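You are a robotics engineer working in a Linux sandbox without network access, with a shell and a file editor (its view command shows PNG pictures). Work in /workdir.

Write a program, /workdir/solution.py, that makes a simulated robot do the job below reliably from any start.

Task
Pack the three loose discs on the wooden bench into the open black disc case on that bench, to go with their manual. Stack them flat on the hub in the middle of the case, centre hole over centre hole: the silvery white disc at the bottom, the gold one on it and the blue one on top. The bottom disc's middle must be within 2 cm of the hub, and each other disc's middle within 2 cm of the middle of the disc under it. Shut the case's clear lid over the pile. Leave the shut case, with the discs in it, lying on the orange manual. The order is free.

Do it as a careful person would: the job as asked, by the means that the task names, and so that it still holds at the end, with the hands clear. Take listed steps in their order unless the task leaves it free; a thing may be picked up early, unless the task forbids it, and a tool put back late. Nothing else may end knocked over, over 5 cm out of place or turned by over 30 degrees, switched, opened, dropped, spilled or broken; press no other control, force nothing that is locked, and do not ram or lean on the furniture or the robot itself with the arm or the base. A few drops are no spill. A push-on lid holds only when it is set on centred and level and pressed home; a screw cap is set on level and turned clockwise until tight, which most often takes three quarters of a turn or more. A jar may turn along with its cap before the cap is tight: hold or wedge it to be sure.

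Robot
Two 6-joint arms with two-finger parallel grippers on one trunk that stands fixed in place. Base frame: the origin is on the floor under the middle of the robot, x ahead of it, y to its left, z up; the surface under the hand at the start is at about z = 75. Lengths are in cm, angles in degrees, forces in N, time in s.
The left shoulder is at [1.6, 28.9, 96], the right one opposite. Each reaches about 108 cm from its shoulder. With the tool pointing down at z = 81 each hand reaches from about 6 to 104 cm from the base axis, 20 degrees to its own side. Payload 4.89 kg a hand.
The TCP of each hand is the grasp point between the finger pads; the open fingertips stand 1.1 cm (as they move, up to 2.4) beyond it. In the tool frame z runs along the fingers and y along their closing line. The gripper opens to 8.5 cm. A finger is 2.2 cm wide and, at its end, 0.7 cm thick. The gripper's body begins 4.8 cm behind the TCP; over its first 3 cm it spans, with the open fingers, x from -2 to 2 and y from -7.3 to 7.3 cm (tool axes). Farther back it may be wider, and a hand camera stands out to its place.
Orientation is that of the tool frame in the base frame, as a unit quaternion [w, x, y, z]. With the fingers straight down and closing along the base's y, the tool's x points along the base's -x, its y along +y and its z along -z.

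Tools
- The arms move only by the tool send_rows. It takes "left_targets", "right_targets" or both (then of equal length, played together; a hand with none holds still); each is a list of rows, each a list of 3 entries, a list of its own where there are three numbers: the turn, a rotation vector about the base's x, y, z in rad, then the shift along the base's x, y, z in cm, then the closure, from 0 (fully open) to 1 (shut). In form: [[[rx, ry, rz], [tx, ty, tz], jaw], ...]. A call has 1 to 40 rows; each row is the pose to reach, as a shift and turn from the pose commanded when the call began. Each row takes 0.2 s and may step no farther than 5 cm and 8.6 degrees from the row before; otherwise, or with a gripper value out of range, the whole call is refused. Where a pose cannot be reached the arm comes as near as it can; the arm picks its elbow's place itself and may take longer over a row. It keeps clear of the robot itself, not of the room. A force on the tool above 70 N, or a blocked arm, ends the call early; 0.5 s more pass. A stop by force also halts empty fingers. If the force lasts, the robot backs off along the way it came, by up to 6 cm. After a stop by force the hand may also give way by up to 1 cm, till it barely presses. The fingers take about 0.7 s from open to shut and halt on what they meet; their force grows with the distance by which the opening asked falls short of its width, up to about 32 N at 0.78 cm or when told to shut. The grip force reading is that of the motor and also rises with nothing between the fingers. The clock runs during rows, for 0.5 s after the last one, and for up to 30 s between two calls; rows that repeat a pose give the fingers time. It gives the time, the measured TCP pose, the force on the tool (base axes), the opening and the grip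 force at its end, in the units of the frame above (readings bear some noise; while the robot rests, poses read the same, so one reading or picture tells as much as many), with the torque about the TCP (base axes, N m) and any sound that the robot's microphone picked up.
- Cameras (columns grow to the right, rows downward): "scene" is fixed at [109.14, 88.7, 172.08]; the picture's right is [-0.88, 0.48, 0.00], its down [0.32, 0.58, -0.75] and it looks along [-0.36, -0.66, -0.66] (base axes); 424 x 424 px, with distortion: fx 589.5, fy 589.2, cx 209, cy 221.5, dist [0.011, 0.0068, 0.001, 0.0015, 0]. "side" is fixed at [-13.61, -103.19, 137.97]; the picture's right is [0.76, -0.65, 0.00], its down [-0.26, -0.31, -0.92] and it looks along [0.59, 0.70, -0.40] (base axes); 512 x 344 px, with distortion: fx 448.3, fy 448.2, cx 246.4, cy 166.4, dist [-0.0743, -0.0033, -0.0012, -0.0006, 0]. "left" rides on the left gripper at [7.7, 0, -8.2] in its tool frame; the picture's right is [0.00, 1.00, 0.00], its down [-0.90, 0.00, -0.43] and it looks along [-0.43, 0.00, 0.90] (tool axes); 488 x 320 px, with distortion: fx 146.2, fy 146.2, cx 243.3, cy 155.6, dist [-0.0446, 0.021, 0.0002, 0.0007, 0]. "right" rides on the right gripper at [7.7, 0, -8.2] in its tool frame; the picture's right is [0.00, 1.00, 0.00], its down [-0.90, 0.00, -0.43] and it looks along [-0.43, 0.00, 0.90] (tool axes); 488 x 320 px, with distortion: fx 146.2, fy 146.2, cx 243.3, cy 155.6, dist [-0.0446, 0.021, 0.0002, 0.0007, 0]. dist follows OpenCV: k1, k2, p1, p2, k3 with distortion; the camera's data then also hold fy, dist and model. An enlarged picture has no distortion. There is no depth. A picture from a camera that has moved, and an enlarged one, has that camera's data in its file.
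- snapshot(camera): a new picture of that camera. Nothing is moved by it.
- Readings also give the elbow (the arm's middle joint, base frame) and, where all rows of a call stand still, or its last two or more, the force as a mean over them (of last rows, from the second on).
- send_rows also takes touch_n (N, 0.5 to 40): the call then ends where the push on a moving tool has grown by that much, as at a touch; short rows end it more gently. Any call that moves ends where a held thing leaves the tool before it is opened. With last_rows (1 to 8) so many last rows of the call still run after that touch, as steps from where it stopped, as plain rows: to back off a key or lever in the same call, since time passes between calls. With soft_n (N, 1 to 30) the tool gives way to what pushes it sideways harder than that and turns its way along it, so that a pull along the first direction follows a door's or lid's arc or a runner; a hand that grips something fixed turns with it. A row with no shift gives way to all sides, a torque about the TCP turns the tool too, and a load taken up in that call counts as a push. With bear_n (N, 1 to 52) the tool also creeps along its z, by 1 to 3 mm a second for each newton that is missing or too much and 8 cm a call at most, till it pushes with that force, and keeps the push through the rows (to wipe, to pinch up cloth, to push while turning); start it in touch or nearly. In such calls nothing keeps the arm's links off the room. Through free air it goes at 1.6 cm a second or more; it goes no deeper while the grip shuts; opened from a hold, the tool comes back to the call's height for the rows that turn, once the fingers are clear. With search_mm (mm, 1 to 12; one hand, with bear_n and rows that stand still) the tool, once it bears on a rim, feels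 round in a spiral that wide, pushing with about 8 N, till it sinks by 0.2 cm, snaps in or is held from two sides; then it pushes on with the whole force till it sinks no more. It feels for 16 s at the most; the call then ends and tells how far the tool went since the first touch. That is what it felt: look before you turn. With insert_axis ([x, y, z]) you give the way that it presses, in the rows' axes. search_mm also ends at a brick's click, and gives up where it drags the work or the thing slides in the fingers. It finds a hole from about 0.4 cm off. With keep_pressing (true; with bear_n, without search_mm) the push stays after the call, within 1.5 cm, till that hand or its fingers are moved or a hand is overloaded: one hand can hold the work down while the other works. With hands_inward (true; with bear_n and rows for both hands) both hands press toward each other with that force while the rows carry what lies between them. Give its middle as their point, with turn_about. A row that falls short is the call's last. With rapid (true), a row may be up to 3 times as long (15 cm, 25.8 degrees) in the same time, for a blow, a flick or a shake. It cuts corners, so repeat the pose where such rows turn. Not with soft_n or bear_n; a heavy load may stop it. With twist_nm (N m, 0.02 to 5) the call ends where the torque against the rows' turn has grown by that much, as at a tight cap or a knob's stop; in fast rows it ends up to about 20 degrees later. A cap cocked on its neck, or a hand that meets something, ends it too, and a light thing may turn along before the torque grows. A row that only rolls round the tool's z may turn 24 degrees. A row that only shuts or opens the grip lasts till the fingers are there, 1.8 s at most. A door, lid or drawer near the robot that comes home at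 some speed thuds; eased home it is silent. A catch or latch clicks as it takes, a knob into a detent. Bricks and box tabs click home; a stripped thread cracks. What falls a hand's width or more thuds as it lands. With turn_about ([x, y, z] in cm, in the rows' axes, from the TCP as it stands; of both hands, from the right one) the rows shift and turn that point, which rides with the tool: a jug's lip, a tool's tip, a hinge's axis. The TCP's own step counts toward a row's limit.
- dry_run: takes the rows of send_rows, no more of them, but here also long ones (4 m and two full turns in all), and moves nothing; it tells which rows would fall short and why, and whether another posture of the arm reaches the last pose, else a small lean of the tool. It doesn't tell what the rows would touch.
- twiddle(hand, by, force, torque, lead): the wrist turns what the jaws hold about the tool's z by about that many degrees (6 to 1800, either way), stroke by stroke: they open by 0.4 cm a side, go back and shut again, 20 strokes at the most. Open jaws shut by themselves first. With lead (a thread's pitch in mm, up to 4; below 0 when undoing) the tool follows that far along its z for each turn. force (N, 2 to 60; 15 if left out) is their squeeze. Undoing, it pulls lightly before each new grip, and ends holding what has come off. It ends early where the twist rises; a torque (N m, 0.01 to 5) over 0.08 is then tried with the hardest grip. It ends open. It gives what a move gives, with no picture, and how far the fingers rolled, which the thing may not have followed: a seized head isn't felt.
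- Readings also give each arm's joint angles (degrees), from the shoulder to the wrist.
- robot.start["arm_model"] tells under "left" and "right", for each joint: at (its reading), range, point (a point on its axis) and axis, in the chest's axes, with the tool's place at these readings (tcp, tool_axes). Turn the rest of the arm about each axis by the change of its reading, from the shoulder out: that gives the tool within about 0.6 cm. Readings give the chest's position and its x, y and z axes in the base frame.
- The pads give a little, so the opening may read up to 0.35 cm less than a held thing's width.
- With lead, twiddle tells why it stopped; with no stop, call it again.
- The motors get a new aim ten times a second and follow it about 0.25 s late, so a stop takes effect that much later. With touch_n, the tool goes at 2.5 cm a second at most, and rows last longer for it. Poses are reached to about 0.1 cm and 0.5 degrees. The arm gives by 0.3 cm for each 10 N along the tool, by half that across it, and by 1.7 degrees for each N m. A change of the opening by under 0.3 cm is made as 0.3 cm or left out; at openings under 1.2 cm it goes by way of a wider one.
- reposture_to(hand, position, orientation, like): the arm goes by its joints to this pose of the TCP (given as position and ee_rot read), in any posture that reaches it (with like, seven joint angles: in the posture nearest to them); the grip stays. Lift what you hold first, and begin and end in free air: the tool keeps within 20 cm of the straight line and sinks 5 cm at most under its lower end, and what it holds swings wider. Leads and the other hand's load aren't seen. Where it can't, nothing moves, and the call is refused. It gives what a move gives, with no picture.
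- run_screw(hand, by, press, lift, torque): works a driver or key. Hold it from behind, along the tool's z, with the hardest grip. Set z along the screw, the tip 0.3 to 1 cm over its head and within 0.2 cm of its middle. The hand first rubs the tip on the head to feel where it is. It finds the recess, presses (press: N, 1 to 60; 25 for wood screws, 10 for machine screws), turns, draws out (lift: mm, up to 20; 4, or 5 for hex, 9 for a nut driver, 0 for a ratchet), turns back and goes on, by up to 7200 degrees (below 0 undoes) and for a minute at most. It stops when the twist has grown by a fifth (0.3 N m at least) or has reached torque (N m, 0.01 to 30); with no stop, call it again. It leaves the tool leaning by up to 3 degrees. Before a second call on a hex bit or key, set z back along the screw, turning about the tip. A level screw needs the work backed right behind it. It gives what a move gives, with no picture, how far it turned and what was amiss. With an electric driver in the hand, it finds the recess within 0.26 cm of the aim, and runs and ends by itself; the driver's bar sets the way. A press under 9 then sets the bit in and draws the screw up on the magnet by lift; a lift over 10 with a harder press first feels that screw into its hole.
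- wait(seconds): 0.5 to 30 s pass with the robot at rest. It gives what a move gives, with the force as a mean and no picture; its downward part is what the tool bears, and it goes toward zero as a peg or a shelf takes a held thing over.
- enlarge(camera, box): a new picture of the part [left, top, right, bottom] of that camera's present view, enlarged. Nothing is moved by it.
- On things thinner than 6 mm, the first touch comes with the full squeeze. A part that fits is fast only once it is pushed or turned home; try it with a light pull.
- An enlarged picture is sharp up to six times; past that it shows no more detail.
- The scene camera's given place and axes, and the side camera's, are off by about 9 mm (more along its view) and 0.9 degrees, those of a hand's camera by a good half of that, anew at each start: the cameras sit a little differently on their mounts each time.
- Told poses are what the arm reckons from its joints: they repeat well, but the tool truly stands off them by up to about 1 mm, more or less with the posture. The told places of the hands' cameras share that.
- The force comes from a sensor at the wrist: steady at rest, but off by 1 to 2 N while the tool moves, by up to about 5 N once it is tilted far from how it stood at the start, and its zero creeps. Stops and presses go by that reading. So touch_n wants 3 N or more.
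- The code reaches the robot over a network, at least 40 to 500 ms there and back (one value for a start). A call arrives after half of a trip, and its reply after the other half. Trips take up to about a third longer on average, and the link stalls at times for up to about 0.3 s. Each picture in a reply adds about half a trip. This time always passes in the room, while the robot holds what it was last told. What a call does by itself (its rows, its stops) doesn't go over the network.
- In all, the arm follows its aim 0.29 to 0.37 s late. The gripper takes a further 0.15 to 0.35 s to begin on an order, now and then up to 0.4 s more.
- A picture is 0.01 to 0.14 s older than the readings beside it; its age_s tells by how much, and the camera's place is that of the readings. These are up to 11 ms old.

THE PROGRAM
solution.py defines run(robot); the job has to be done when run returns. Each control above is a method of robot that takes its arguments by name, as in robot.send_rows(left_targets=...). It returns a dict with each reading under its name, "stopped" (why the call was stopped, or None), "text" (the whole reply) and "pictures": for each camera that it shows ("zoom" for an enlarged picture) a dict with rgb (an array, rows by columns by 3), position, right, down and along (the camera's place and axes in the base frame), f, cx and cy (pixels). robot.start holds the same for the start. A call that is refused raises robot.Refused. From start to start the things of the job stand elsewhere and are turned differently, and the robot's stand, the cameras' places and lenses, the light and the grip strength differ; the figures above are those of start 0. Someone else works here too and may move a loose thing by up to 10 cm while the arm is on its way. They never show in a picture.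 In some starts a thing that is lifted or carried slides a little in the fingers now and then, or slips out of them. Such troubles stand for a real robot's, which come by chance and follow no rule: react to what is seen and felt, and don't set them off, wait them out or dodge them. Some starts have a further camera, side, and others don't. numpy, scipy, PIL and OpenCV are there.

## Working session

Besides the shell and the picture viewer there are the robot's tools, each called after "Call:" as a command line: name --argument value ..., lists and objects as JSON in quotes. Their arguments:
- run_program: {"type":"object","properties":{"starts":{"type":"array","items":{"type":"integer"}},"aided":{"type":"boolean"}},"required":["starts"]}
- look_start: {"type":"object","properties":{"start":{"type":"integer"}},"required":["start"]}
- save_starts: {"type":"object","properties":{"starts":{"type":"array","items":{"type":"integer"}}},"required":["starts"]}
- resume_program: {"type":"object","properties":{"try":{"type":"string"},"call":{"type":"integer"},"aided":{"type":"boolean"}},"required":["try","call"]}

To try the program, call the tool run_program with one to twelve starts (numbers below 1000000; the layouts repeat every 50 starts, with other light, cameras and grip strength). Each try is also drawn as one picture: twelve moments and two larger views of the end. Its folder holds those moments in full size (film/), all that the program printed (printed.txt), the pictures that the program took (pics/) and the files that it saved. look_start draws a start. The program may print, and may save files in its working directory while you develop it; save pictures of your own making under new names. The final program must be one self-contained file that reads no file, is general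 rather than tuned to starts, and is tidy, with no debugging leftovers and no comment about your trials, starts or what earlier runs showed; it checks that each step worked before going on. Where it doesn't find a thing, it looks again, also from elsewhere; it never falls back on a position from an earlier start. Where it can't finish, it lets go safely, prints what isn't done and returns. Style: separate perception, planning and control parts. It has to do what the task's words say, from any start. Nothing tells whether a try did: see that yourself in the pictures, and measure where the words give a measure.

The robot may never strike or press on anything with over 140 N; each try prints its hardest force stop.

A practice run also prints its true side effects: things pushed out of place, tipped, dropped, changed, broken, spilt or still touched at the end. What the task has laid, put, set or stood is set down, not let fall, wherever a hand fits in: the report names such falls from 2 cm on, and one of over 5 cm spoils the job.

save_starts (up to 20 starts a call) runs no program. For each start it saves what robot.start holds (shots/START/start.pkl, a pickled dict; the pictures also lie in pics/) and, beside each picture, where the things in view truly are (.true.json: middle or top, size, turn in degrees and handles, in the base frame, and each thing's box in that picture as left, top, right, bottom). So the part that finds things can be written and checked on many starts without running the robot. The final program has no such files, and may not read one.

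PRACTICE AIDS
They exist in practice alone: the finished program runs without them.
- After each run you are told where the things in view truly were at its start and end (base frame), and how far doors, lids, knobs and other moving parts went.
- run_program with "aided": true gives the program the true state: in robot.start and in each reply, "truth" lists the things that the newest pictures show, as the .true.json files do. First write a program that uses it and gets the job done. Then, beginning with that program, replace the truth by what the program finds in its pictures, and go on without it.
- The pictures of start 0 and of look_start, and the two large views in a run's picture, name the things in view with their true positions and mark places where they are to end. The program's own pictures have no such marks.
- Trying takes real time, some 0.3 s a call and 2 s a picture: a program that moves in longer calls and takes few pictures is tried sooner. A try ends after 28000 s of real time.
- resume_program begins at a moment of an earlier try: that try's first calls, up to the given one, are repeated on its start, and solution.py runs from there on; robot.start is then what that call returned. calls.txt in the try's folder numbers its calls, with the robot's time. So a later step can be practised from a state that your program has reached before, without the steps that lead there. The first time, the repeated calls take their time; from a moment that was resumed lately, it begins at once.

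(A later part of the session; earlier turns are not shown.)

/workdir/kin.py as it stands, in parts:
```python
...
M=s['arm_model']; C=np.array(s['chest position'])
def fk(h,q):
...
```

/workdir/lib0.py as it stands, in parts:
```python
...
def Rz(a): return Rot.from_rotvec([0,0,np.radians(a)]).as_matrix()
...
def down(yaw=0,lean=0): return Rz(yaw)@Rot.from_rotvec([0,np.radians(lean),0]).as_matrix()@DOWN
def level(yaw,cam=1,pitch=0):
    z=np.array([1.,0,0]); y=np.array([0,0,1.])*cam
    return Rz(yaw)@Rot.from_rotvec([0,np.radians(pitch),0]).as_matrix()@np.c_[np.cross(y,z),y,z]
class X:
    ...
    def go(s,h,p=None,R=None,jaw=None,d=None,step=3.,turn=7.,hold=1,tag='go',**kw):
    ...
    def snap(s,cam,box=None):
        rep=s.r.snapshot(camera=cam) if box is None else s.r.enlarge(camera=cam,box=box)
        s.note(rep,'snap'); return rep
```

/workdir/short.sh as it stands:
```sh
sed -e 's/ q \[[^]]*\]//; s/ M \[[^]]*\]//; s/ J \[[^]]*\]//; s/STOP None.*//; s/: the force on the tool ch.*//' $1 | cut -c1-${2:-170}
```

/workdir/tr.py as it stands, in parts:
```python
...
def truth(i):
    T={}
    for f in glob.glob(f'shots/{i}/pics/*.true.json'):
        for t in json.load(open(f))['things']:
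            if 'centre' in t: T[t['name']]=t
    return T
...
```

```bash
cd /workdir && cat > /tmp/r.py <<'E'
import sys; sys.path.insert(0,'/workdir')
from kin import *
from lib0 import down, Rz
from scipy.spatial.transform import Rotation as Rot
np.set_printoptions(precision=1,suppress=True,linewidth=200)
print(M['left']['point'][0],M['right']['point'][0],M['left']['axis'],M['left']['range'],M['right']['range'])
def ok(h,p,Rt,q0):
    m=M[h]; idx=[0,1,3,4,5,6]; lo=np.array([m['range'][i][0] for i in idx]); hi=np.array([m['range'][i][1] for i in idx])
    def full(x):
        q=np.zeros(7); q[idx]=x; return q
    def f(x):
        P,R,_=fk(h,full(x)); return np.r_[P-p,20*Rot.from_matrix(R@Rt.T).as_rotvec()]
    r=least_squares(f,np.array(q0)[idx],bounds=(lo,hi),max_nfev=60)
    return r.cost<1e-3,full(r.x)
for z in [77,88,94,100,106]:
  for lean in [0,25]:
    q=[18.4,10.7,0,92.9,103.6,90,18.4]
    for r in np.arange(70,110,1.):
        d=np.array([np.cos(np.radians(-38)),np.sin(np.radians(-38)),0])
        R=Rot.from_rotvec([-np.radians(lean),0,0]).as_matrix()@down(0)
        o,q2=ok('left',np.array([6,42,z])+r*d,R,q)
        if not o: break
        q=q2
    print(z,lean,r-1,q,R[:,2])
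for E in [51.4,61.4]:
  q=[0,10,0,140,60,-45,-90]
  for y in range(-15,66,10):
    o,q=ok('right',np.array([E-3,y,75.2]),level(45,1),q); print(E,y,o,q,fk('right',q)[2][3],fk('right',q)[2][5])
E
python3 /tmp/r.py; bash short.sh runs/006_start0/printed.txt 150 | head -150
```

```text
[6.0, 42.0, 0.0] [6.0, -42.0, 0.0] [[0.0, 0.0, -1.0], [0.3158, 0.9488, 0.0], [0.0, 0.0, 0.0], [0.3158, 0.9488, 0.0], [-0.3158, -0.9488, 0.0], [0.9488, -0.3158, 0.0001], [0.0001, 0.0006, 1.0]] [[-170.0, 170.0], [-95.0, 112.0], [0.0, 0.0], [2.0, 164.0], [-66.0, 273.0], [-170.0, 170.0], [-175.0, 175.0]] [[-170.0, 170.0], [-95.0, 112.0], [0.0, 0.0], [2.0, 164.0], [-66.0, 273.0], [-170.0, 170.0], [-175.0, 175.0]]
77 0 92.0 [29.6 80.1  0.  12.9 93.  90.  29.6] [ 0.  0. -1.]
77 25 98.0 [ 24.6  83.6   0.   11.8 106.4  67.4  26.8] [ 0.  -0.4 -0.9]
88 0 91.0 [29.5 76.3  0.   4.7 81.  90.  29.5] [ 0.  0. -1.]
88 25 97.0 [24.4 75.1  0.  13.3 99.3 67.4 26.6] [ 0.  -0.4 -0.9]
94 0 89.0 [29.3 67.3  0.  14.1 81.4 90.  29.3] [ 0.  0. -1.]
94 25 96.0 [24.3 71.5  0.  11.7 94.1 67.3 26.5] [ 0.  -0.4 -0.9]
100 0 87.0 [29.1 62.6  0.  14.7 77.3 90.  29.1] [ 0.  0. -1.]
100 25 94.0 [24.  64.9  0.  16.2 91.8 67.3 26.1] [ 0.  -0.4 -0.9]
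106 0 85.0 [28.9 61.   0.   8.7 69.7 90.  28.9] [ 0.  0. -1.]
106 25 92.0 [23.6 61.   0.  15.  86.6 67.2 25.8] [ 0.  -0.4 -0.9]
51.4 -15 True [ -8.1  49.9   0.  143.2 103.1 -36.9 -90. ] [ 38.3 -45.9 123.4] [ 31.3 -32.1  85.2]
51.4 -5 True [ 13.6  48.2   0.  135.3  93.5 -58.6 -90. ] [ 36.6 -33.9 124.3] [ 31.3 -22.1  85.2]
51.4 5 True [ 29.8  48.6   0.  124.2  82.8 -74.8 -90. ] [ 33.3 -25.6 124.1] [ 31.3 -12.1  85.2]
51.4 15 True [ 41.2  51.4   0.  110.6  72.  -86.2 -90. ] [ 30.5 -19.6 122.5] [31.3 -2.1 85.2]
51.4 25 True [ 49.3  56.4   0.   94.7  61.1 -94.3 -90. ] [ 28.6 -14.8 119.5] [31.3  7.9 85.2]
51.4 35 True [  55.2   63.6    0.    75.7   49.3 -100.2  -90. ] [ 27.1 -10.4 114.9] [31.3 17.9 85.2]
51.4 45 True [  59.7   74.3    0.    50.4   34.7 -104.7  -90. ] [ 26.   -6.3 107.5] [31.3 27.9 85.2]
51.4 55 False [  62.6   96.9    0.     2.    10.1 -105.8  -90.3] [24.8 -4.2 90.9] [31.4 36.  84.9]
51.4 65 False [ 62.7  97.4   0.    2.   14.8 -98.4 -91.2] [24.7 -4.2 90.6] [31.1 36.  84.2]
61.4 -15 True [ -5.7  48.2   0.  128.2  86.4 -39.3 -90. ] [ 37.6 -44.5 124.3] [ 41.3 -32.1  85.2]
61.4 -5 True [ 10.1  48.9   0.  122.   80.9 -55.1 -90. ] [ 37.4 -35.7 123.9] [ 41.3 -22.1  85.2]
61.4 5 True [ 23.5  51.    0.  112.3  73.3 -68.5 -90. ] [ 36.  -28.2 122.7] [ 41.3 -12.1  85.2]
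61.4 15 True [ 34.   54.7   0.   99.8  64.5 -79.  -90. ] [ 34.4 -22.1 120.6] [41.3 -2.1 85.2]
61.4 25 True [ 42.1  60.2   0.   84.3  54.5 -87.1 -90. ] [ 32.9 -16.8 117.1] [41.3  7.9 85.2]
61.4 35 True [ 48.4  68.2   0.   64.6  42.8 -93.4 -90. ] [ 31.7 -12.1 111.8] [41.3 17.9 85.2]
61.4 45 True [ 53.4  81.2   0.   35.1  26.2 -98.4 -90. ] [ 30.5  -7.9 102.5] [41.3 27.9 85.2]
61.4 55 False [ 55.7  97.2   0.    2.   12.4 -96.7 -90.5] [29.1 -6.8 90.7] [40.4 32.4 84.4]
61.4 65 False [ 57.1  97.3   0.    2.   15.8 -93.  -90.9] [28.3 -6.3 90.6] [38.7 33.1 84.2]
go 3.4s left t 52.2 p [62.99, -11.97, 97.91] F [-0.1, 0.6, -0.3] w 8.53 g 0.1 
   TRUTH silver disc case [63.7, -14.2, 75.4] 178.0 0 None
   TRUTH silver disc case lid [70.9, -14.4, 82.6] None None 100.1
   TRUTH blank silver disc [59.3, 2.1, 76.8] -2.0 0 None
go 4.3s right t 55.0 p [53.75, -15.8, 76.64] F [4.0, -7.5, 0.8] w 0.12 g 25.2 
go 2.3s right t 56.5 p [53.75, -15.8, 75.94] F [3.5, -7.6, 0.6] w 0.12 g 24.9 
   TRUTH blank silver disc [59.5, -14.1, 76.1] -2.0 0 None
go 1.9s right t 58.4 p [53.75, -15.8, 75.94] F [4.0, -7.3, 1.0] w 1.68 g 0.0 
   TRUTH blank silver disc [59.5, -14.1, 75.9] -2.0 0 None
go 1.5s right t 60.1 p [50.93, -18.64, 76.0] F [4.1, -8.2, 0.8] w 1.68 g 0.1 
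   TRUTH blank silver disc [59.5, -14.1, 75.9] -2.0 0 None
go 1.9s right t 62.5 p [47.91, -32.62, 75.98] F [4.2, -7.8, 0.8] w 1.68 g 0.2 
   TRUTH blank silver disc [59.5, -14.1, 75.9] -2.0 0 None
go 2.1s left t 64.8 p [59.56, -14.1, 77.65] F [-0.7, -0.4, 0.3] w 8.53 g 0.1 
go 1.6s left t 66.2 p [59.53, -14.11, 76.95] F [0.1, -0.4, 1.5] w 8.53 g 0.5 STOP stopped in row 4 (left hand)
   TRUTH blank silver disc [59.5, -14.1, 75.9] -2.0 0 None
go 2.2s left t 67.7 p [59.53, -14.12, 76.94] F [-0.3, 0.1, 3.2] w 8.53 g 0.4 
   TRUTH blank silver disc [59.5, -14.1, 75.9] -2.0 0 None
   TRUTH silver disc case [63.7, -14.2, 75.4] 178.0 0 None
   TRUTH silver disc case lid [70.9, -14.4, 82.6] None None 100.1
   TRUTH blank silver disc [59.5, -14.1, 75.9] -2.0 0 None
go 3.3s left t 70.4 p [61.77, -14.16, 76.92] F [-1.1, -0.6, 5.6] w 8.53 g 0.3 
   TRUTH silver disc case [63.9, -14.2, 75.4] 178.0 0 None
   TRUTH silver disc case lid [71.1, -14.5, 82.6] None None 100.3
   TRUTH blank silver disc [61.3, -14.2, 75.8] -2.0 0 None
go 2.7s left t 73.3 p [63.77, -14.18, 76.9] F [-0.6, -0.8, 4.3] w 8.53 g 0.3 
   TRUTH silver disc case [63.9, -14.2, 75.4] 178.0 0 None
   TRUTH silver disc case lid [71.2, -14.5, 82.5] None None 100.3
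   TRUTH blank silver disc [62.9, -14.2, 75.8] -2.0 0 None
go 1.4s left t 74.9 p [64.4, -14.15, 76.6] F [-0.1, -0.7, 0.4] w 8.53 g 0.1 
go 1.2s left t 76.8 p [64.34, -14.13, 88.55] F [0.2, -0.3, 0.2] w 8.53 g 0.1 
   TRUTH silver disc case [63.9, -14.2, 75.4] 178.0 0 None
   TRUTH silver disc case lid [71.2, -14.5, 82.6] None None 100.3
   TRUTH blank silver disc [63.4, -14.2, 75.5] -2.0 0 None
go 1.3s left t 78.4 p [64.36, -14.13, 96.58] F [-0.3, 0.2, 0.1] w 8.53 g 0.0 
   TRUTH blank gold disc [75.5, 21.0, 75.1] 2.0 0 None
go 3.1s left t 81.9 p [75.52, 20.99, 95.02] F [-0.2, 0.3, 0.4] w 8.53 g 0.1 
go 1.7s left t 84.4 p [76.42, 21.0, 76.98] F [-0.1, 0.0, 0.1] w 8.53 g 0.0 
go 1.8s left t 85.8 p [76.54, 20.97, 76.15] F [-0.2, 0.0, 1.3] w 8.53 g 0.2 STOP stopped in row 4 (left hand)
go 1.9s left t 87.3 p [76.51, 20.98, 76.13] F [-2.5, 0.1, 6.8] w 8.55 g 0.3 
go 9.0s left t 92.4 p [62.48, 2.02, 76.09] F [1.4, 1.3, 7.7] w 8.55 g 0.2 
   TRUTH blank gold disc [63.3, 5.1, 75.1] 7.0 0 None
go 4.1s left t 95.7 p [58.06, -1.07, 76.11] F [1.7, 1.7, 7.9] w 8.55 g 0.5 
   TRUTH blank gold disc [59.3, 2.5, 75.1] 9.0 0 None
go 1.5s left t 98.0 p [57.95, -1.14, 95.81] F [-0.3, -0.4, 0.1] w 8.53 g 0.2 
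   TRUTH blank gold disc [59.3, 2.5, 75.1] 9.0 0 None
go 2.3s right t 101.1 p [50.74, -2.01, 75.12] F [2.7, -8.3, 0.8] w 2.09 g 0.0 
go 1.2s right t 103.0 p [53.65, 0.81, 75.17] F [3.6, -8.9, 1.2] w 2.09 g 0.1 
go 1.7s right t 104.8 p [53.65, 0.8, 75.17] F [3.8, -8.8, 1.2] w 0.12 g 25.2 
   TRUTH blank gold disc [59.3, 2.5, 75.3] 9.0 0 None
go 2.6s right t 106.3 p [53.62, 0.78, 76.63] F [3.5, -8.1, 0.7] w 0.12 g 25.3 
   TRUTH blank gold disc [59.2, 2.5, 76.7] 9.0 0 None
go 3.2s left t 108.2 p [62.98, -11.99, 97.99] F [-0.4, 0.4, 0.4] w 8.53 g 0.1 
   TRUTH silver disc case [63.9, -14.2, 75.4] 178.0 0 None
   TRUTH silver disc case lid [71.2, -14.5, 82.6] None None 100.3
   TRUTH blank gold disc [59.2, 2.5, 76.7] 9.0 0 None
go 4.0s right t 111.1 p [54.08, -15.92, 76.68] F [3.8, -7.8, 0.6] w 0.12 g 25.2 
go 2.9s right t 112.6 p [54.12, -15.89, 75.92] F [3.4, -8.1, 1.2] w 0.12 g 25.3 
   TRUTH blank gold disc [59.7, -14.1, 76.0] 9.0 0 None
go 2.3s right t 114.3 p [54.12, -15.89, 75.92] F [3.4, -7.9, 1.0] w 1.68 g 0.0 
   TRUTH blank gold disc [59.7, -14.1, 75.9] 9.0 0 None
go 1.5s right t 115.9 p [51.31, -18.7, 75.93] F [3.2, -7.7, 0.5] w 1.68 g 0.0 
   TRUTH blank gold disc [59.7, -14.1, 75.9] 9.0 0 None
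go 1.2s right t 118.0 p [48.29, -32.75, 75.98] F [3.4, -8.4, 1.6] w 1.68 g 0.0 
   TRUTH blank gold disc [59.7, -14.1, 75.9] 9.0 0 None
go 2.7s left t 120.3 p [59.76, -14.09, 77.63] F [0.2, 0.1, -0.1] w 8.53 g 0.1 
go 1.6s left t 121.7 p [59.74, -14.04, 76.94] F [-0.6, -0.3, 1.0] w 8.53 g 0.4 STOP stopped in row 4 (left hand)
   TRUTH blank gold disc [59.7, -14.1, 75.9] 9.0 0 None
go 2.6s left t 123.2 p [59.75, -14.05, 76.92] F [-0.8, 0.1, 4.4] w 8.53 g 0.1 
   TRUTH blank gold disc [59.7, -14.1, 75.8] 9.0 0 None
   TRUTH silver disc case [63.9, -14.2, 75.4] 178.0 0 None
   TRUTH silver disc case lid [71.2, -14.5, 82.5] None None 100.4
   TRUTH blank gold disc [59.7, -14.1, 75.8] 9.0 0 None
go 3.3s left t 125.8 p [61.95, -14.15, 76.92] F [-0.5, -1.0, 3.2] w 8.53 g 0.1 
   TRUTH silver disc case [64.0, -14.2, 75.4] 178.0 0 None
   TRUTH silver disc case lid [71.2, -14.5, 82.5] None None 100.4
   TRUTH blank gold disc [61.5, -14.2, 75.8] 9.0 0 None
go 3.0s left t 128.5 p [63.98, -14.17, 76.86] F [0.2, 0.3, 3.4] w 8.53 g 0.3 
   TRUTH silver disc case [64.0, -14.2, 75.4] 178.0 0 None
   TRUTH silver disc case lid [71.2, -14.5, 82.5] None None 100.4
   TRUTH blank gold disc [63.2, -14.2, 75.8] 9.0 1 None
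go 2.9s left t 130.1 p [64.24, -14.17, 76.67] F [-0.4, -0.6, 2.1] w 8.53 g 0.1 
go 1.9s left t 131.9 p [64.24, -14.17, 88.61] F [0.3, -0.1, -0.6] w 8.53 g 0.0 
   TRUTH silver disc case [64.0, -14.2, 75.4] 178.0 0 None
   TRUTH silver disc case lid [71.2, -14.5, 82.5] None None 100.4
   TRUTH blank gold disc [63.5, -14.2, 75.6] 9.0 0 None
go 1.3s left t 133.6 p [64.28, -14.17, 96.65] F [-0.1, -0.7, -0.2] w 8.53 g 0.0 
   TRUTH library disc [69.8, 38.0, 75.1] -93.0 0 None
go 3.4s left t 138.1 p [69.82, 38.04, 94.91] F [0.5, -0.4, 0.5] w 8.53 g 0.1 
go 1.5s left t 140.3 p [70.76, 38.0, 77.03] F [-0.1, -0.4, 0.4] w 8.53 g 0.0 
go 1.4s left t 141.8 p [70.72, 38.0, 76.19] F [-0.2, 0.1, 0.7] w 8.53 g 0.3 STOP stopped in row 5 (left hand)
go 2.2s left t 143.3 p [70.73, 38.01, 76.17] F [-2.3, -0.1, 7.3] w 8.55 g 0.2 
go 9.0s left t 150.6 p [62.41, 2.07, 76.11] F [0.8, 2.1, 8.8] w 8.55 g 0.2 
   TRUTH library disc [62.8, 7.5, 75.1] -90.0 0 None
go 5.0s left t 154.4 p [58.52, -3.49, 76.12] F [0.8, 1.5, 7.0] w 8.53 g 0.3 
   TRUTH library disc [59.4, 2.9, 75.1] -90.0 0 None
go 3.3s left t 156.8 p [58.46, -3.5, 95.92] F [-0.3, -0.3, -0.5] w 8.53 g 0.0 
   TRUTH library disc [59.4, 2.8, 75.1] -90.0 0 None
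go 3.4s right t 159.8 p [50.9, -1.72, 75.13] F [3.6, -8.5, 1.1] w 2.09 g 0.1 
go 1.7s right t 161.5 p [53.65, 1.11, 75.16] F [4.0, -8.0, 0.4] w 2.09 g 0.1 
go 2.3s right t 163.5 p [53.65, 1.11, 75.15] F [4.0, -8.0, 0.4] w 0.12 g 24.6 
   TRUTH library disc [59.4, 2.8, 75.3] -90.0 0 None
go 2.3s right t 165.0 p [53.66, 1.09, 76.66] F [3.0, -7.9, 0.7] w 0.12 g 24.5 
   TRUTH library disc [59.3, 2.8, 76.8] -90.0 0 None
go 1.7s left t 166.7 p [62.97, -12.0, 97.94] F [-0.3, -0.4, -0.1] w 8.53 g 0.0 
   TRUTH silver disc case [64.0, -15.2, 75.4] -177.0 0 None
   TRUTH silver disc case lid [71.2, -14.8, 82.5] None None 100.5
   TRUTH library disc [59.3, 2.8, 76.8] -90.0 0 None
go 3.8s right t 169.7 p [54.19, -16.9, 76.69] F [3.4, -7.7, 0.6] w 0.12 g 25.2 
go 1.6s right t 171.2 p [54.18, -16.91, 75.92] F [3.5, -8.2, 1.2] w 0.12 g 25.0 
   TRUTH library disc [59.8, -14.3, 76.0] -78.0 0 None
go 1.3s right t 172.9 p [54.18, -16.91, 75.92] F [3.6, -8.1, 1.2] w 1.68 g 0.1 
   TRUTH library disc [59.8, -14.3, 75.9] -78.0 0 None
go 1.2s right t 174.7 p [51.31, -19.71, 75.97] F [3.8, -8.2, 0.6] w 1.68 g 0.1 
   TRUTH library disc [59.8, -14.3, 75.9] -78.0 0 None
go 2.1s right t 176.7 p [48.33, -33.71, 75.87] F [3.6, -7.9, 0.6] w 1.68 g 0.1 
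   TRUTH library disc [59.8, -14.3, 75.9] -78.0 0 None
go 2.5s left t 179.0 p [59.83, -14.27, 77.61] F [-0.3, -0.5, 0.5] w 8.53 g 0.0 
go 2.3s left t 180.4 p [59.86, -14.29, 76.96] F [0.4, 0.2, 0.6] w 8.53 g 0.7 STOP stopped in row 4 (left hand)
   TRUTH library disc [59.8, -14.3, 75.9] -78.0 0 None
go 3.1s left t 181.9 p [59.87, -14.3, 76.95] F [-0.4, 0.5, 4.3] w 8.53 g 0.2 
   TRUTH library disc [59.8, -14.3, 75.9] -78.0 0 None
   TRUTH silver disc case [64.0, -15.2, 75.4] -177.0 0 None
   TRUTH silver disc case lid [71.3, -14.8, 82.5] None None 100.5
   TRUTH library disc [59.8, -14.3, 75.9] -78.0 0 None
go 6.8s left t 184.8 p [62.04, -15.25, 76.92] F [-0.6, -0.6, 2.8] w 8.53 g 0.2 
   TRUTH silver disc case [64.0, -15.2, 75.4] -177.0 0 None
   TRUTH silver disc case lid [71.3, -14.8, 82.5] None None 100.6
   TRUTH library disc [61.9, -15.2, 75.8] -78.0 0 None
go 5.3s left t 187.2 p [63.67, -15.24, 76.86] F [-0.5, 0.3, 3.3] w 8.53 g 0.2 
   TRUTH silver disc case [64.0, -15.2, 75.4] -177.0 0 None
   TRUTH silver disc case lid [71.3, -14.8, 82.5] None None 100.6
   TRUTH library disc [63.3, -15.2, 75.8] -78.0 1 None
go 3.6s left t 188.7 p [63.86, -15.25, 76.79] F [0.6, 0.2, 2.3] w 8.53 g 0.1 
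go 3.1s left t 190.5 p [63.83, -15.25, 88.66] F [-0.3, -0.2, -0.5] w 8.53 g 0.0 
   TRUTH silver disc case [64.0, -15.2, 75.4] -177.0 0 None
   TRUTH silver disc case lid [71.3, -14.8, 82.5] None None 100.6
   TRUTH library disc [63.4, -15.3, 75.7] -78.0 0 None
```

```bash
cd /workdir && cat > exp.py <<'E'
def run(robot):
    x=X(robot); import json
    T=lambda n:np.array(x.truth[n]['centre'])
    log=[]
    def shot(h,tag,pt=None,half=11):
        rep=x.snap(h); c=rep['pictures'][h]; log.append((tag,h,c,dict(x.truth)))
        if pt is not None:
            P=np.array([[pt[0]+a,pt[1]+b,75.5] for a in(-half,half) for b in(-half,half)])-c['position']
            u=c['f']*(P@c['right'])/(P@c['along'])+c['cx']; v=c['f']*(P@c['down'])/(P@c['along'])+c['cy']
            box=[int(max(0,u.min())),int(max(0,v.min())),int(min(487,u.max())),int(min(319,v.max()))]
            rep=x.snap(h,box); log.append((tag+'z',h,rep['pictures']['zoom'],dict(x.truth)))
    x.snap('scene')
    E=T('manual')[0]-4.3
    x.go('left',[E+11,25,105],down(0),step=4); shot('left','survey')
    x.go('right',[E+11,-25,105],down(0),step=4); shot('right','survey')
    def view(h,c,yaw,z,off=3.):
        d=Rz(yaw)@np.array([off,0,0]); x.go(h,[c[0]+d[0],c[1]+d[1],z],down(yaw),step=4,turn=8)
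    x.go('right',[E,-40,105],step=4)
    g=T('blank gold disc')
    view('left',g,-75,98); shot('left','cal'); view('left',g,0,94); shot('left','cal',g,8); view('left',g,75,98); shot('left','cal')
    x.go('left',[E-3,45,105],down(0),step=4,turn=8)
    s=T('blank silver disc')
    view('right',s,-75,98); shot('right','cal'); view('right',s,0,94); shot('right','cal',s,8); view('right',s,75,98); shot('right','cal')
    c=T('silver disc case'); view('right',c,0,95); shot('right','case',c,10)
    g=(x.truth['silver disc case']['yaw']+360)%360-180; g=np.clip(g,-150,170)
    view('right',c,g,95); shot('right','casea',c,9)
    view('right',c,g/2,95); shot('right','caseb',c,9)
    m=T('manual'); view('right',m,0,95); shot('right','manual',m,9)
    pickle.dump(log,open('log.pkl','wb'))
E
cat lib0.py exp.py > solution.py
```

```text
(no output)
```

Call:
run_program --starts '[1,2,3,4,5,6,7,8,9,10,11,12]' --aided true

```text
start 1: the program ran to its end; ended at 49 s after 33 calls; force stops 0; side effects: none; picture: runs/011_start1/film.png
truly, at the start (base frame, cm): blank silver disc middle [67.6, 1.1, 75.1], turned 54.0 degrees; silver disc case top [66.6, -31.7, 75.4], turned -23.0 degrees; blank gold disc middle [66.5, 18.4, 75.1], turned 27.0 degrees; library disc middle [64.8, 34.0, 75.1], turned -102.0 degrees; silver disc case lid middle [59.9, -28.1, 82.6], turned to 100.0 degrees (shut 0.0, open 120.0); silver disc case middle [66.2, -31.5, 75.4], turned -28.0 degrees; manual middle [55.7, -50.0, 75.8], turned -90.0 degrees; tape volume knob middle [78.5, 13.3, 77.9], turned to 135.0 degrees (shut 0.0, open 270.0); tape stop key middle [81.3, 14.3, 80.2], slid to -0.0 (shut 0.0, open 0.4); tape play key middle [81.3, 18.5, 80.2], slid to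 -0.0 (shut 0.0, open 0.4); tape rewind key middle [81.3, 22.7, 80.2], slid to -0.0 (shut 0.0, open 0.4); low c piano key middle [83.8, 3.4, 78.0], turned to -0.0 degrees (shut 0.0, open 4.0); low d piano key middle [83.2, 1.1, 78.0], turned to -0.0 degrees (shut 0.0, open 4.0); low e piano key middle [83.8, -1.2, 78.0], turned to -0.0 degrees (shut 0.0, open 4.0); front contact spring middle [83.9, -43.5, 77.3], slid to -0.0 (shut 0.0, open 0.4); rechargeable battery middle [81.0, -37.5, 75.7], turned -85.0 degrees
truly, at the end (base frame, cm): blank silver disc middle [67.6, 1.1, 75.1], turned 54.0 degrees; silver disc case top [66.6, -31.7, 75.4], turned -23.0 degrees; blank gold disc middle [66.5, 18.4, 75.1], turned 27.0 degrees; library disc middle [64.8, 34.0, 75.1], turned -102.0 degrees; silver disc case lid middle [59.9, -28.1, 82.6], turned to 100.0 degrees (shut 0.0, open 120.0); silver disc case middle [66.2, -31.5, 75.4], turned -28.0 degrees; manual middle [55.7, -50.0, 75.8], turned -90.0 degrees; front contact spring middle [83.9, -43.5, 77.3], slid to -0.0 (shut 0.0, open 0.4); rechargeable battery middle [81.0, -37.5, 75.7], turned -85.0 degrees; battery charger middle [84.8, -46.0, 76.4], turned -90.0 degrees; trinket dish middle [85.0, -57.0, 76.2], turned -90.0 degrees; rear contact spring middle [86.6, -43.5, 77.3], slid to -0.0 (shut 0.0, open 0.4); rechargeable battery middle [85.0, -37.5, 75.7], turned -97.0 degrees; metronome arm middle [94.0, -57.5, 88.5], turned to 0.0 degrees (shut 0.0, open 35.0); top c piano key middle [84.2, -27.3, 78.0], turned to -0.0 degrees (shut 0.0, open 4.0); high b piano key middle [83.8, -25.2, 78.0], turned to -0.0 degrees (shut 0.0, open 4.0)
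truly, parts that move: silver disc case lid turns from 0 (shut) to 120 (open) degrees: 100 at the start, 100 to 100 on the way, 100 at the end; tape volume knob turns from 0 (shut) to 270 (open) degrees: 135 at the start, 135 to 135 on the way, 135 at the end; tape stop key slides from 0 (shut) to 4 (open) mm: -0 at the start, -0 to -0 on the way, -0 at the end; tape play key slides from 0 (shut) to 4 (open) mm: -0 at the start, -0 to -0 on the way, -0 at the end; tape rewind key slides from 0 (shut) to 4 (open) mm: -0 at the start, -0 to -0 on the way, -0 at the end; low c piano key turns from 0 (shut) to 4 (open) degrees: -0 at the start, -0 to -0 on the way, -0 at the end; low d piano key turns from 0 (shut) to 4 (open) degrees: -0 at the start, -0 to -0 on the way, -0 at the end; low e piano key turns from 0 (shut) to 4 (open) degrees: -0 at the start, -0 to -0 on the way, -0 at the end
0.1 J [3.6, 12.3, 0.0, 90.0, 102.1, 89.9, 3.6] STOP None []
go 1.3s right t 4.8 p [62.38, -24.96, 105.0] q [0.0, 0.002, 1.0, -0.001] F [-0.4, 0.4, -0.7] M [-0.05, -0.07, 0.01] w 8.51 g 0.1 J [3.7, 12.3, 0.0, 90.0, 102.3, 90.1, 3.9] STOP None []
go 1.1s right t 7.3 p [51.36, -40.02, 104.99] q [0.001, 0.002, 1.0, 0.0] F [-0.2, 1.3, -0.4] M [-0.18, -0.04, -0.02] w 8.51 g 0.1 J [-14.7, -6.5, 0.0, 109.9, 103.5, 90.0, -14.5] STOP None []
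go 2.7s left t 10.4 p [67.22, 15.47, 98.0] q [0.002, 0.61, 0.792, -0.002] F [0.5, -0.4, 0.5] M [0.06, 0.08, 0.0] w 8.51 g 0.1 J [11.7, 25.1, 0.0, 83.2, 108.5, 89.7, -63.5] STOP None []
go 2.4s left t 13.8 p [69.56, 18.5, 93.95] q [-0.002, 0.0, 1.0, -0.001] F [-0.2, -0.7, 0.7] M [0.1, -0.04, 0.01] w 8.51 g 0.1 J [8.8, 28.6, 0.0, 84.1, 112.5, 89.8, 8.8] STOP None []
go 2.2s left t 17.7 p [67.29, 21.23, 98.06] q [-0.001, -0.609, 0.793, -0.001] F [0.8, -1.0, 0.0] M [0.14, 0.1, -0.01] w 8.51 g 0.1 J [6.7, 22.6, 0.0, 86.8, 109.3, 89.9, 81.8] STOP None []
go 2.3s left t 21.2 p [48.37, 45.01, 104.96] q [0.0, 0.002, 1.0, 0.001] F [0.5, -0.6, 0.4] M [0.1, 0.06, -0.01] w 8.51 g 0.0 J [-22.4, -10.8, 0.0, 113.4, 102.7, 90.1, -22.6] STOP None []
go 3.0s right t 24.4 p [68.39, -1.84, 98.02] q [0.0, 0.609, 0.793, 0.001] F [-0.2, 0.2, -0.9] M [-0.05, -0.04, -0.03] w 8.51 g 0.1 J [22.3, 35.4, 0.0, 67.0, 102.6, 89.9, 97.3] STOP None []
go 1.6s right t 27.9 p [70.6, 1.1, 93.98] q [-0.001, 0.001, 1.0, 0.002] F [-0.4, 0.6, -0.2] M [-0.07, -0.07, 0.0] w 8.51 g 0.1 J [23.7, 42.0, 0.0, 61.9, 103.9, 89.8, 23.8] STOP None []
go 1.4s right t 31.7 p [68.4, 3.97, 98.06] q [0.0, -0.609, 0.793, 0.0] F [-0.3, 0.4, -0.7] M [-0.04, -0.06, -0.01] w 8.51 g 0.1 J [26.4, 40.5, 0.0, 58.3, 98.8, 90.0, -48.6] STOP None []
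go 2.1s right t 35.2 p [69.2, -31.46, 95.01] q [0.001, -0.002, 1.0, 0.0] F [0.5, 0.8, -0.7] M [-0.1, 0.07, -0.03] w 8.51 g 0.1 J [-2.6, 23.2, 0.0, 90.6, 114.0, 90.0, -2.8] STOP None []
go 3.7s right t 40.8 p [63.55, -30.12, 94.96] q [-0.002, 0.97, -0.243, 0.0] F [0.0, 0.4, -1.1] M [-0.04, -0.01, -0.01] w 8.51 g 0.1 J [-1.6, 16.6, 0.0, 100.0, 116.6, 89.8, -153.4] STOP None []
go 2.1s right t 44.6 p [66.89, -28.52, 95.04] q [0.0, -0.617, 0.787, -0.001] F [-0.7, 0.4, -0.3] M [-0.06, -0.11, -0.01] w 8.51 g 0.0 J [0.1, 21.1, 0.0, 93.7, 114.9, 90.0, -76.1] STOP None []
go 2.1s right t 48.5 p [58.74, -50.11, 94.95] q [-0.001, 0.001, 1.0, 0.001] F [0.0, 1.2, -0.3] M [-0.17, -0.01, -0.02] w 8.51 g 0.1 J [-23.3, 9.8, 0.0, 108.7, 118.4, 89.9, -23.1] STOP None []

start 2: the program ran to its end; ended at 41 s after 33 calls; force stops 0; side effects: none; picture: runs/011_start2/film.png
truly, at the start (base frame, cm): blank silver disc middle [63.5, 10.5, 75.1], turned -67.0 degrees; silver disc case top [66.3, -10.6, 75.4], turned -159.0 degrees; blank gold disc middle [66.8, 26.5, 75.1], turned -159.0 degrees; library disc middle [62.7, 46.3, 75.1], turned -139.0 degrees; silver disc case lid middle [73.7, -8.6, 82.6], turned to 100.0 degrees (shut 0.0, open 120.0); silver disc case middle [66.8, -10.5, 75.4], turned -164.0 degrees; manual middle [60.7, -45.0, 75.8], turned -90.0 degrees; tape play key middle [86.3, 23.5, 80.2], slid to -0.0 (shut 0.0, open 0.4); tape rewind key middle [86.3, 27.7, 80.2], slid to -0.0 (shut 0.0, open 0.4); tape stop key middle [86.3, 19.3, 80.2], slid to -0.0 (shut 0.0, open 0.4); main fader middle [86.7, 37.8, 80.2], slid to 0.0 (shut 0.0, open 6.0); tape fader middle [86.7, 43.0, 80.2], slid to 0.0 (shut 0.0, open 6.0); tape player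 lid middle [93.8, 23.5, 80.1], turned to -0.0 degrees (shut 0.0, open 90.0); low c piano key middle [88.8, 8.4, 78.0], turned to -0.0 degrees (shut 0.0, open 4.0)
truly, at the end (base frame, cm): blank silver disc middle [63.5, 10.5, 75.1], turned -67.0 degrees; silver disc case top [66.3, -10.6, 75.4], turned -159.0 degrees; blank gold disc middle [66.8, 26.5, 75.1], turned -159.0 degrees; library disc middle [62.7, 46.3, 75.1], turned -139.0 degrees; silver disc case lid middle [73.7, -8.6, 82.6], turned to 100.0 degrees (shut 0.0, open 120.0); silver disc case middle [66.8, -10.5, 75.4], turned -164.0 degrees; manual middle [60.7, -45.0, 75.8], turned -90.0 degrees; front contact spring middle [88.9, -38.5, 77.3], slid to -0.0 (shut 0.0, open 0.4); rechargeable battery middle [86.0, -32.5, 75.7], turned -85.0 degrees; battery charger middle [89.7, -41.0, 76.4], turned -90.0 degrees; trinket dish middle [90.0, -52.0, 76.2], turned -90.0 degrees; rear contact spring middle [91.6, -38.5, 77.3], slid to -0.0 (shut 0.0, open 0.4); rechargeable battery middle [90.0, -32.5, 75.7], turned -97.0 degrees; metronome arm middle [99.0, -52.5, 88.5], turned to 0.0 degrees (shut 0.0, open 35.0); top c piano key middle [89.2, -22.3, 78.0], turned to -0.0 degrees (shut 0.0, open 4.0); high b piano key middle [88.8, -20.2, 78.0], turned to -0.0 degrees (shut 0.0, open 4.0)
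truly, parts that move: silver disc case lid turns from 0 (shut) to 120 (open) degrees: 100 at the start, 100 to 100 on the way, 100 at the end; tape play key slides from 0 (shut) to 4 (open) mm: -0 at the start, -0 to -0 on the way, -0 at the end; tape rewind key slides from 0 (shut) to 4 (open) mm: -0 at the start, -0 to -0 on the way, -0 at the end; tape stop key slides from 0 (shut) to 4 (open) mm: -0 at the start, -0 to -0 on the way, -0 at the end; main fader slides from 0 (shut) to 60 (open) mm: 0 at the start, 0 to 0 on the way, 0 at the end; tape fader slides from 0 (shut) to 60 (open) mm: 0 at the start, 0 to 0 on the way, 0 at the end; tape player lid turns from 0 (shut) to 90 (open) degrees: -0 at the start, -0 to -0 on the way, -0 at the end; low c piano key turns from 0 (shut) to 4 (open) degrees: -0 at the start, -0 to -0 on the way, -0 at the end
0.01] w 8.51 g 0.1 J [3.3, 18.8, 0.0, 81.5, 100.3, 90.0, 3.3] STOP None []
go 1.5s right t 4.1 p [67.39, -24.98, 104.99] q [-0.001, 0.0, 1.0, 0.001] F [-0.4, 0.0, 0.5] M [0.01, -0.07, 0.01] w 8.51 g 0.0 J [3.3, 18.9, 0.0, 81.5, 100.3, 89.9, 3.3] STOP None []
go 1.2s right t 6.4 p [56.44, -39.99, 105.03] q [0.001, 0.0, 1.0, 0.002] F [0.0, 0.5, 0.1] M [-0.05, -0.03, -0.01] w 8.51 g 0.1 J [-13.2, 0.8, 0.0, 102.9, 103.7, 89.8, -13.2] STOP None []
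go 2.5s left t 9.4 p [67.53, 23.6, 97.96] q [-0.002, 0.61, 0.793, 0.0] F [0.2, -0.1, 0.7] M [0.0, 0.02, 0.0] w 8.51 g 0.0 J [4.6, 22.1, 0.0, 87.6, 109.6, 90.1, -70.5] STOP None []
go 2.3s left t 12.7 p [69.85, 26.54, 94.01] q [0.002, -0.004, 1.0, 0.001] F [0.1, -0.2, 0.0] M [0.02, -0.01, -0.02] w 8.51 g 0.0 J [1.9, 25.8, 0.0, 88.4, 114.5, 90.1, 2.3] STOP None []
go 1.9s left t 16.2 p [67.56, 29.38, 98.02] q [-0.002, -0.607, 0.795, 0.0] F [-0.1, -0.4, 0.4] M [0.06, -0.02, 0.0] w 8.51 g 0.0 J [-0.8, 20.2, 0.0, 90.1, 110.1, 89.9, 74.0] STOP None []
go 1.6s left t 19.4 p [53.43, 45.01, 104.95] q [0.002, 0.001, 1.0, -0.001] F [0.1, -0.3, -0.6] M [0.04, 0.0, 0.0] w 8.51 g 0.1 J [-20.1, -3.5, 0.0, 107.2, 103.9, 89.8, -20.2] STOP None []
go 2.5s right t 23.2 p [64.26, 7.61, 97.95] q [0.0, 0.607, 0.794, 0.0] F [-0.1, -0.4, 0.2] M [0.06, -0.04, 0.0] w 8.51 g 0.1 J [30.4, 39.0, 0.0, 61.0, 100.0, 90.0, 105.2] STOP None []
go 2.2s right t 26.5 p [66.56, 10.47, 94.02] q [-0.001, 0.0, 1.0, -0.002] F [-0.6, -0.3, 0.5] M [0.03, -0.09, 0.01] w 8.51 g 0.1 J [31.3, 46.0, 0.0, 54.6, 100.4, 90.1, 31.4] STOP None []
go 2.5s right t 30.0 p [64.25, 13.41, 98.02] q [-0.002, -0.608, 0.794, 0.001] F [0.1, -0.3, -0.2] M [0.04, 0.01, 0.0] w 8.51 g 0.1 J [33.9, 45.5, 0.0, 49.6, 94.9, 89.9, -41.0] STOP None []
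go 2.2s right t 33.3 p [69.81, -10.5, 95.03] q [0.0, 0.002, 1.0, -0.003] F [-0.2, 0.5, -0.2] M [-0.06, -0.04, 0.01] w 8.51 g 0.0 J [15.5, 32.5, 0.0, 76.3, 108.8, 90.3, 15.7] STOP None []
go 1.2s right t 35.4 p [69.64, -9.66, 94.94] q [0.001, -0.141, 0.99, 0.002] F [0.1, 0.0, 0.2] M [0.01, -0.01, 0.03] w 8.51 g 0.1 J [16.1, 32.7, 0.0, 76.1, 108.8, 89.8, -0.1] STOP None []
go 0.8s right t 37.3 p [69.82, -10.07, 95.05] q [0.0, -0.07, 0.998, 0.002] F [0.0, 0.0, -0.2] M [-0.01, -0.01, 0.0] w 8.51 g 0.1 J [15.7, 32.6, 0.0, 76.1, 108.8, 89.8, 7.7] STOP None []
go 2.3s right t 40.8 p [63.69, -45.04, 94.99] q [0.002, 0.002, 1.0, -0.003] F [-0.5, 0.1, -0.3] M [-0.02, -0.07, 0.01] w 8.51 g 0.0 J [-16.3, 15.3, 0.0, 101.8, 117.3, 90.3, -16.1] STOP None []

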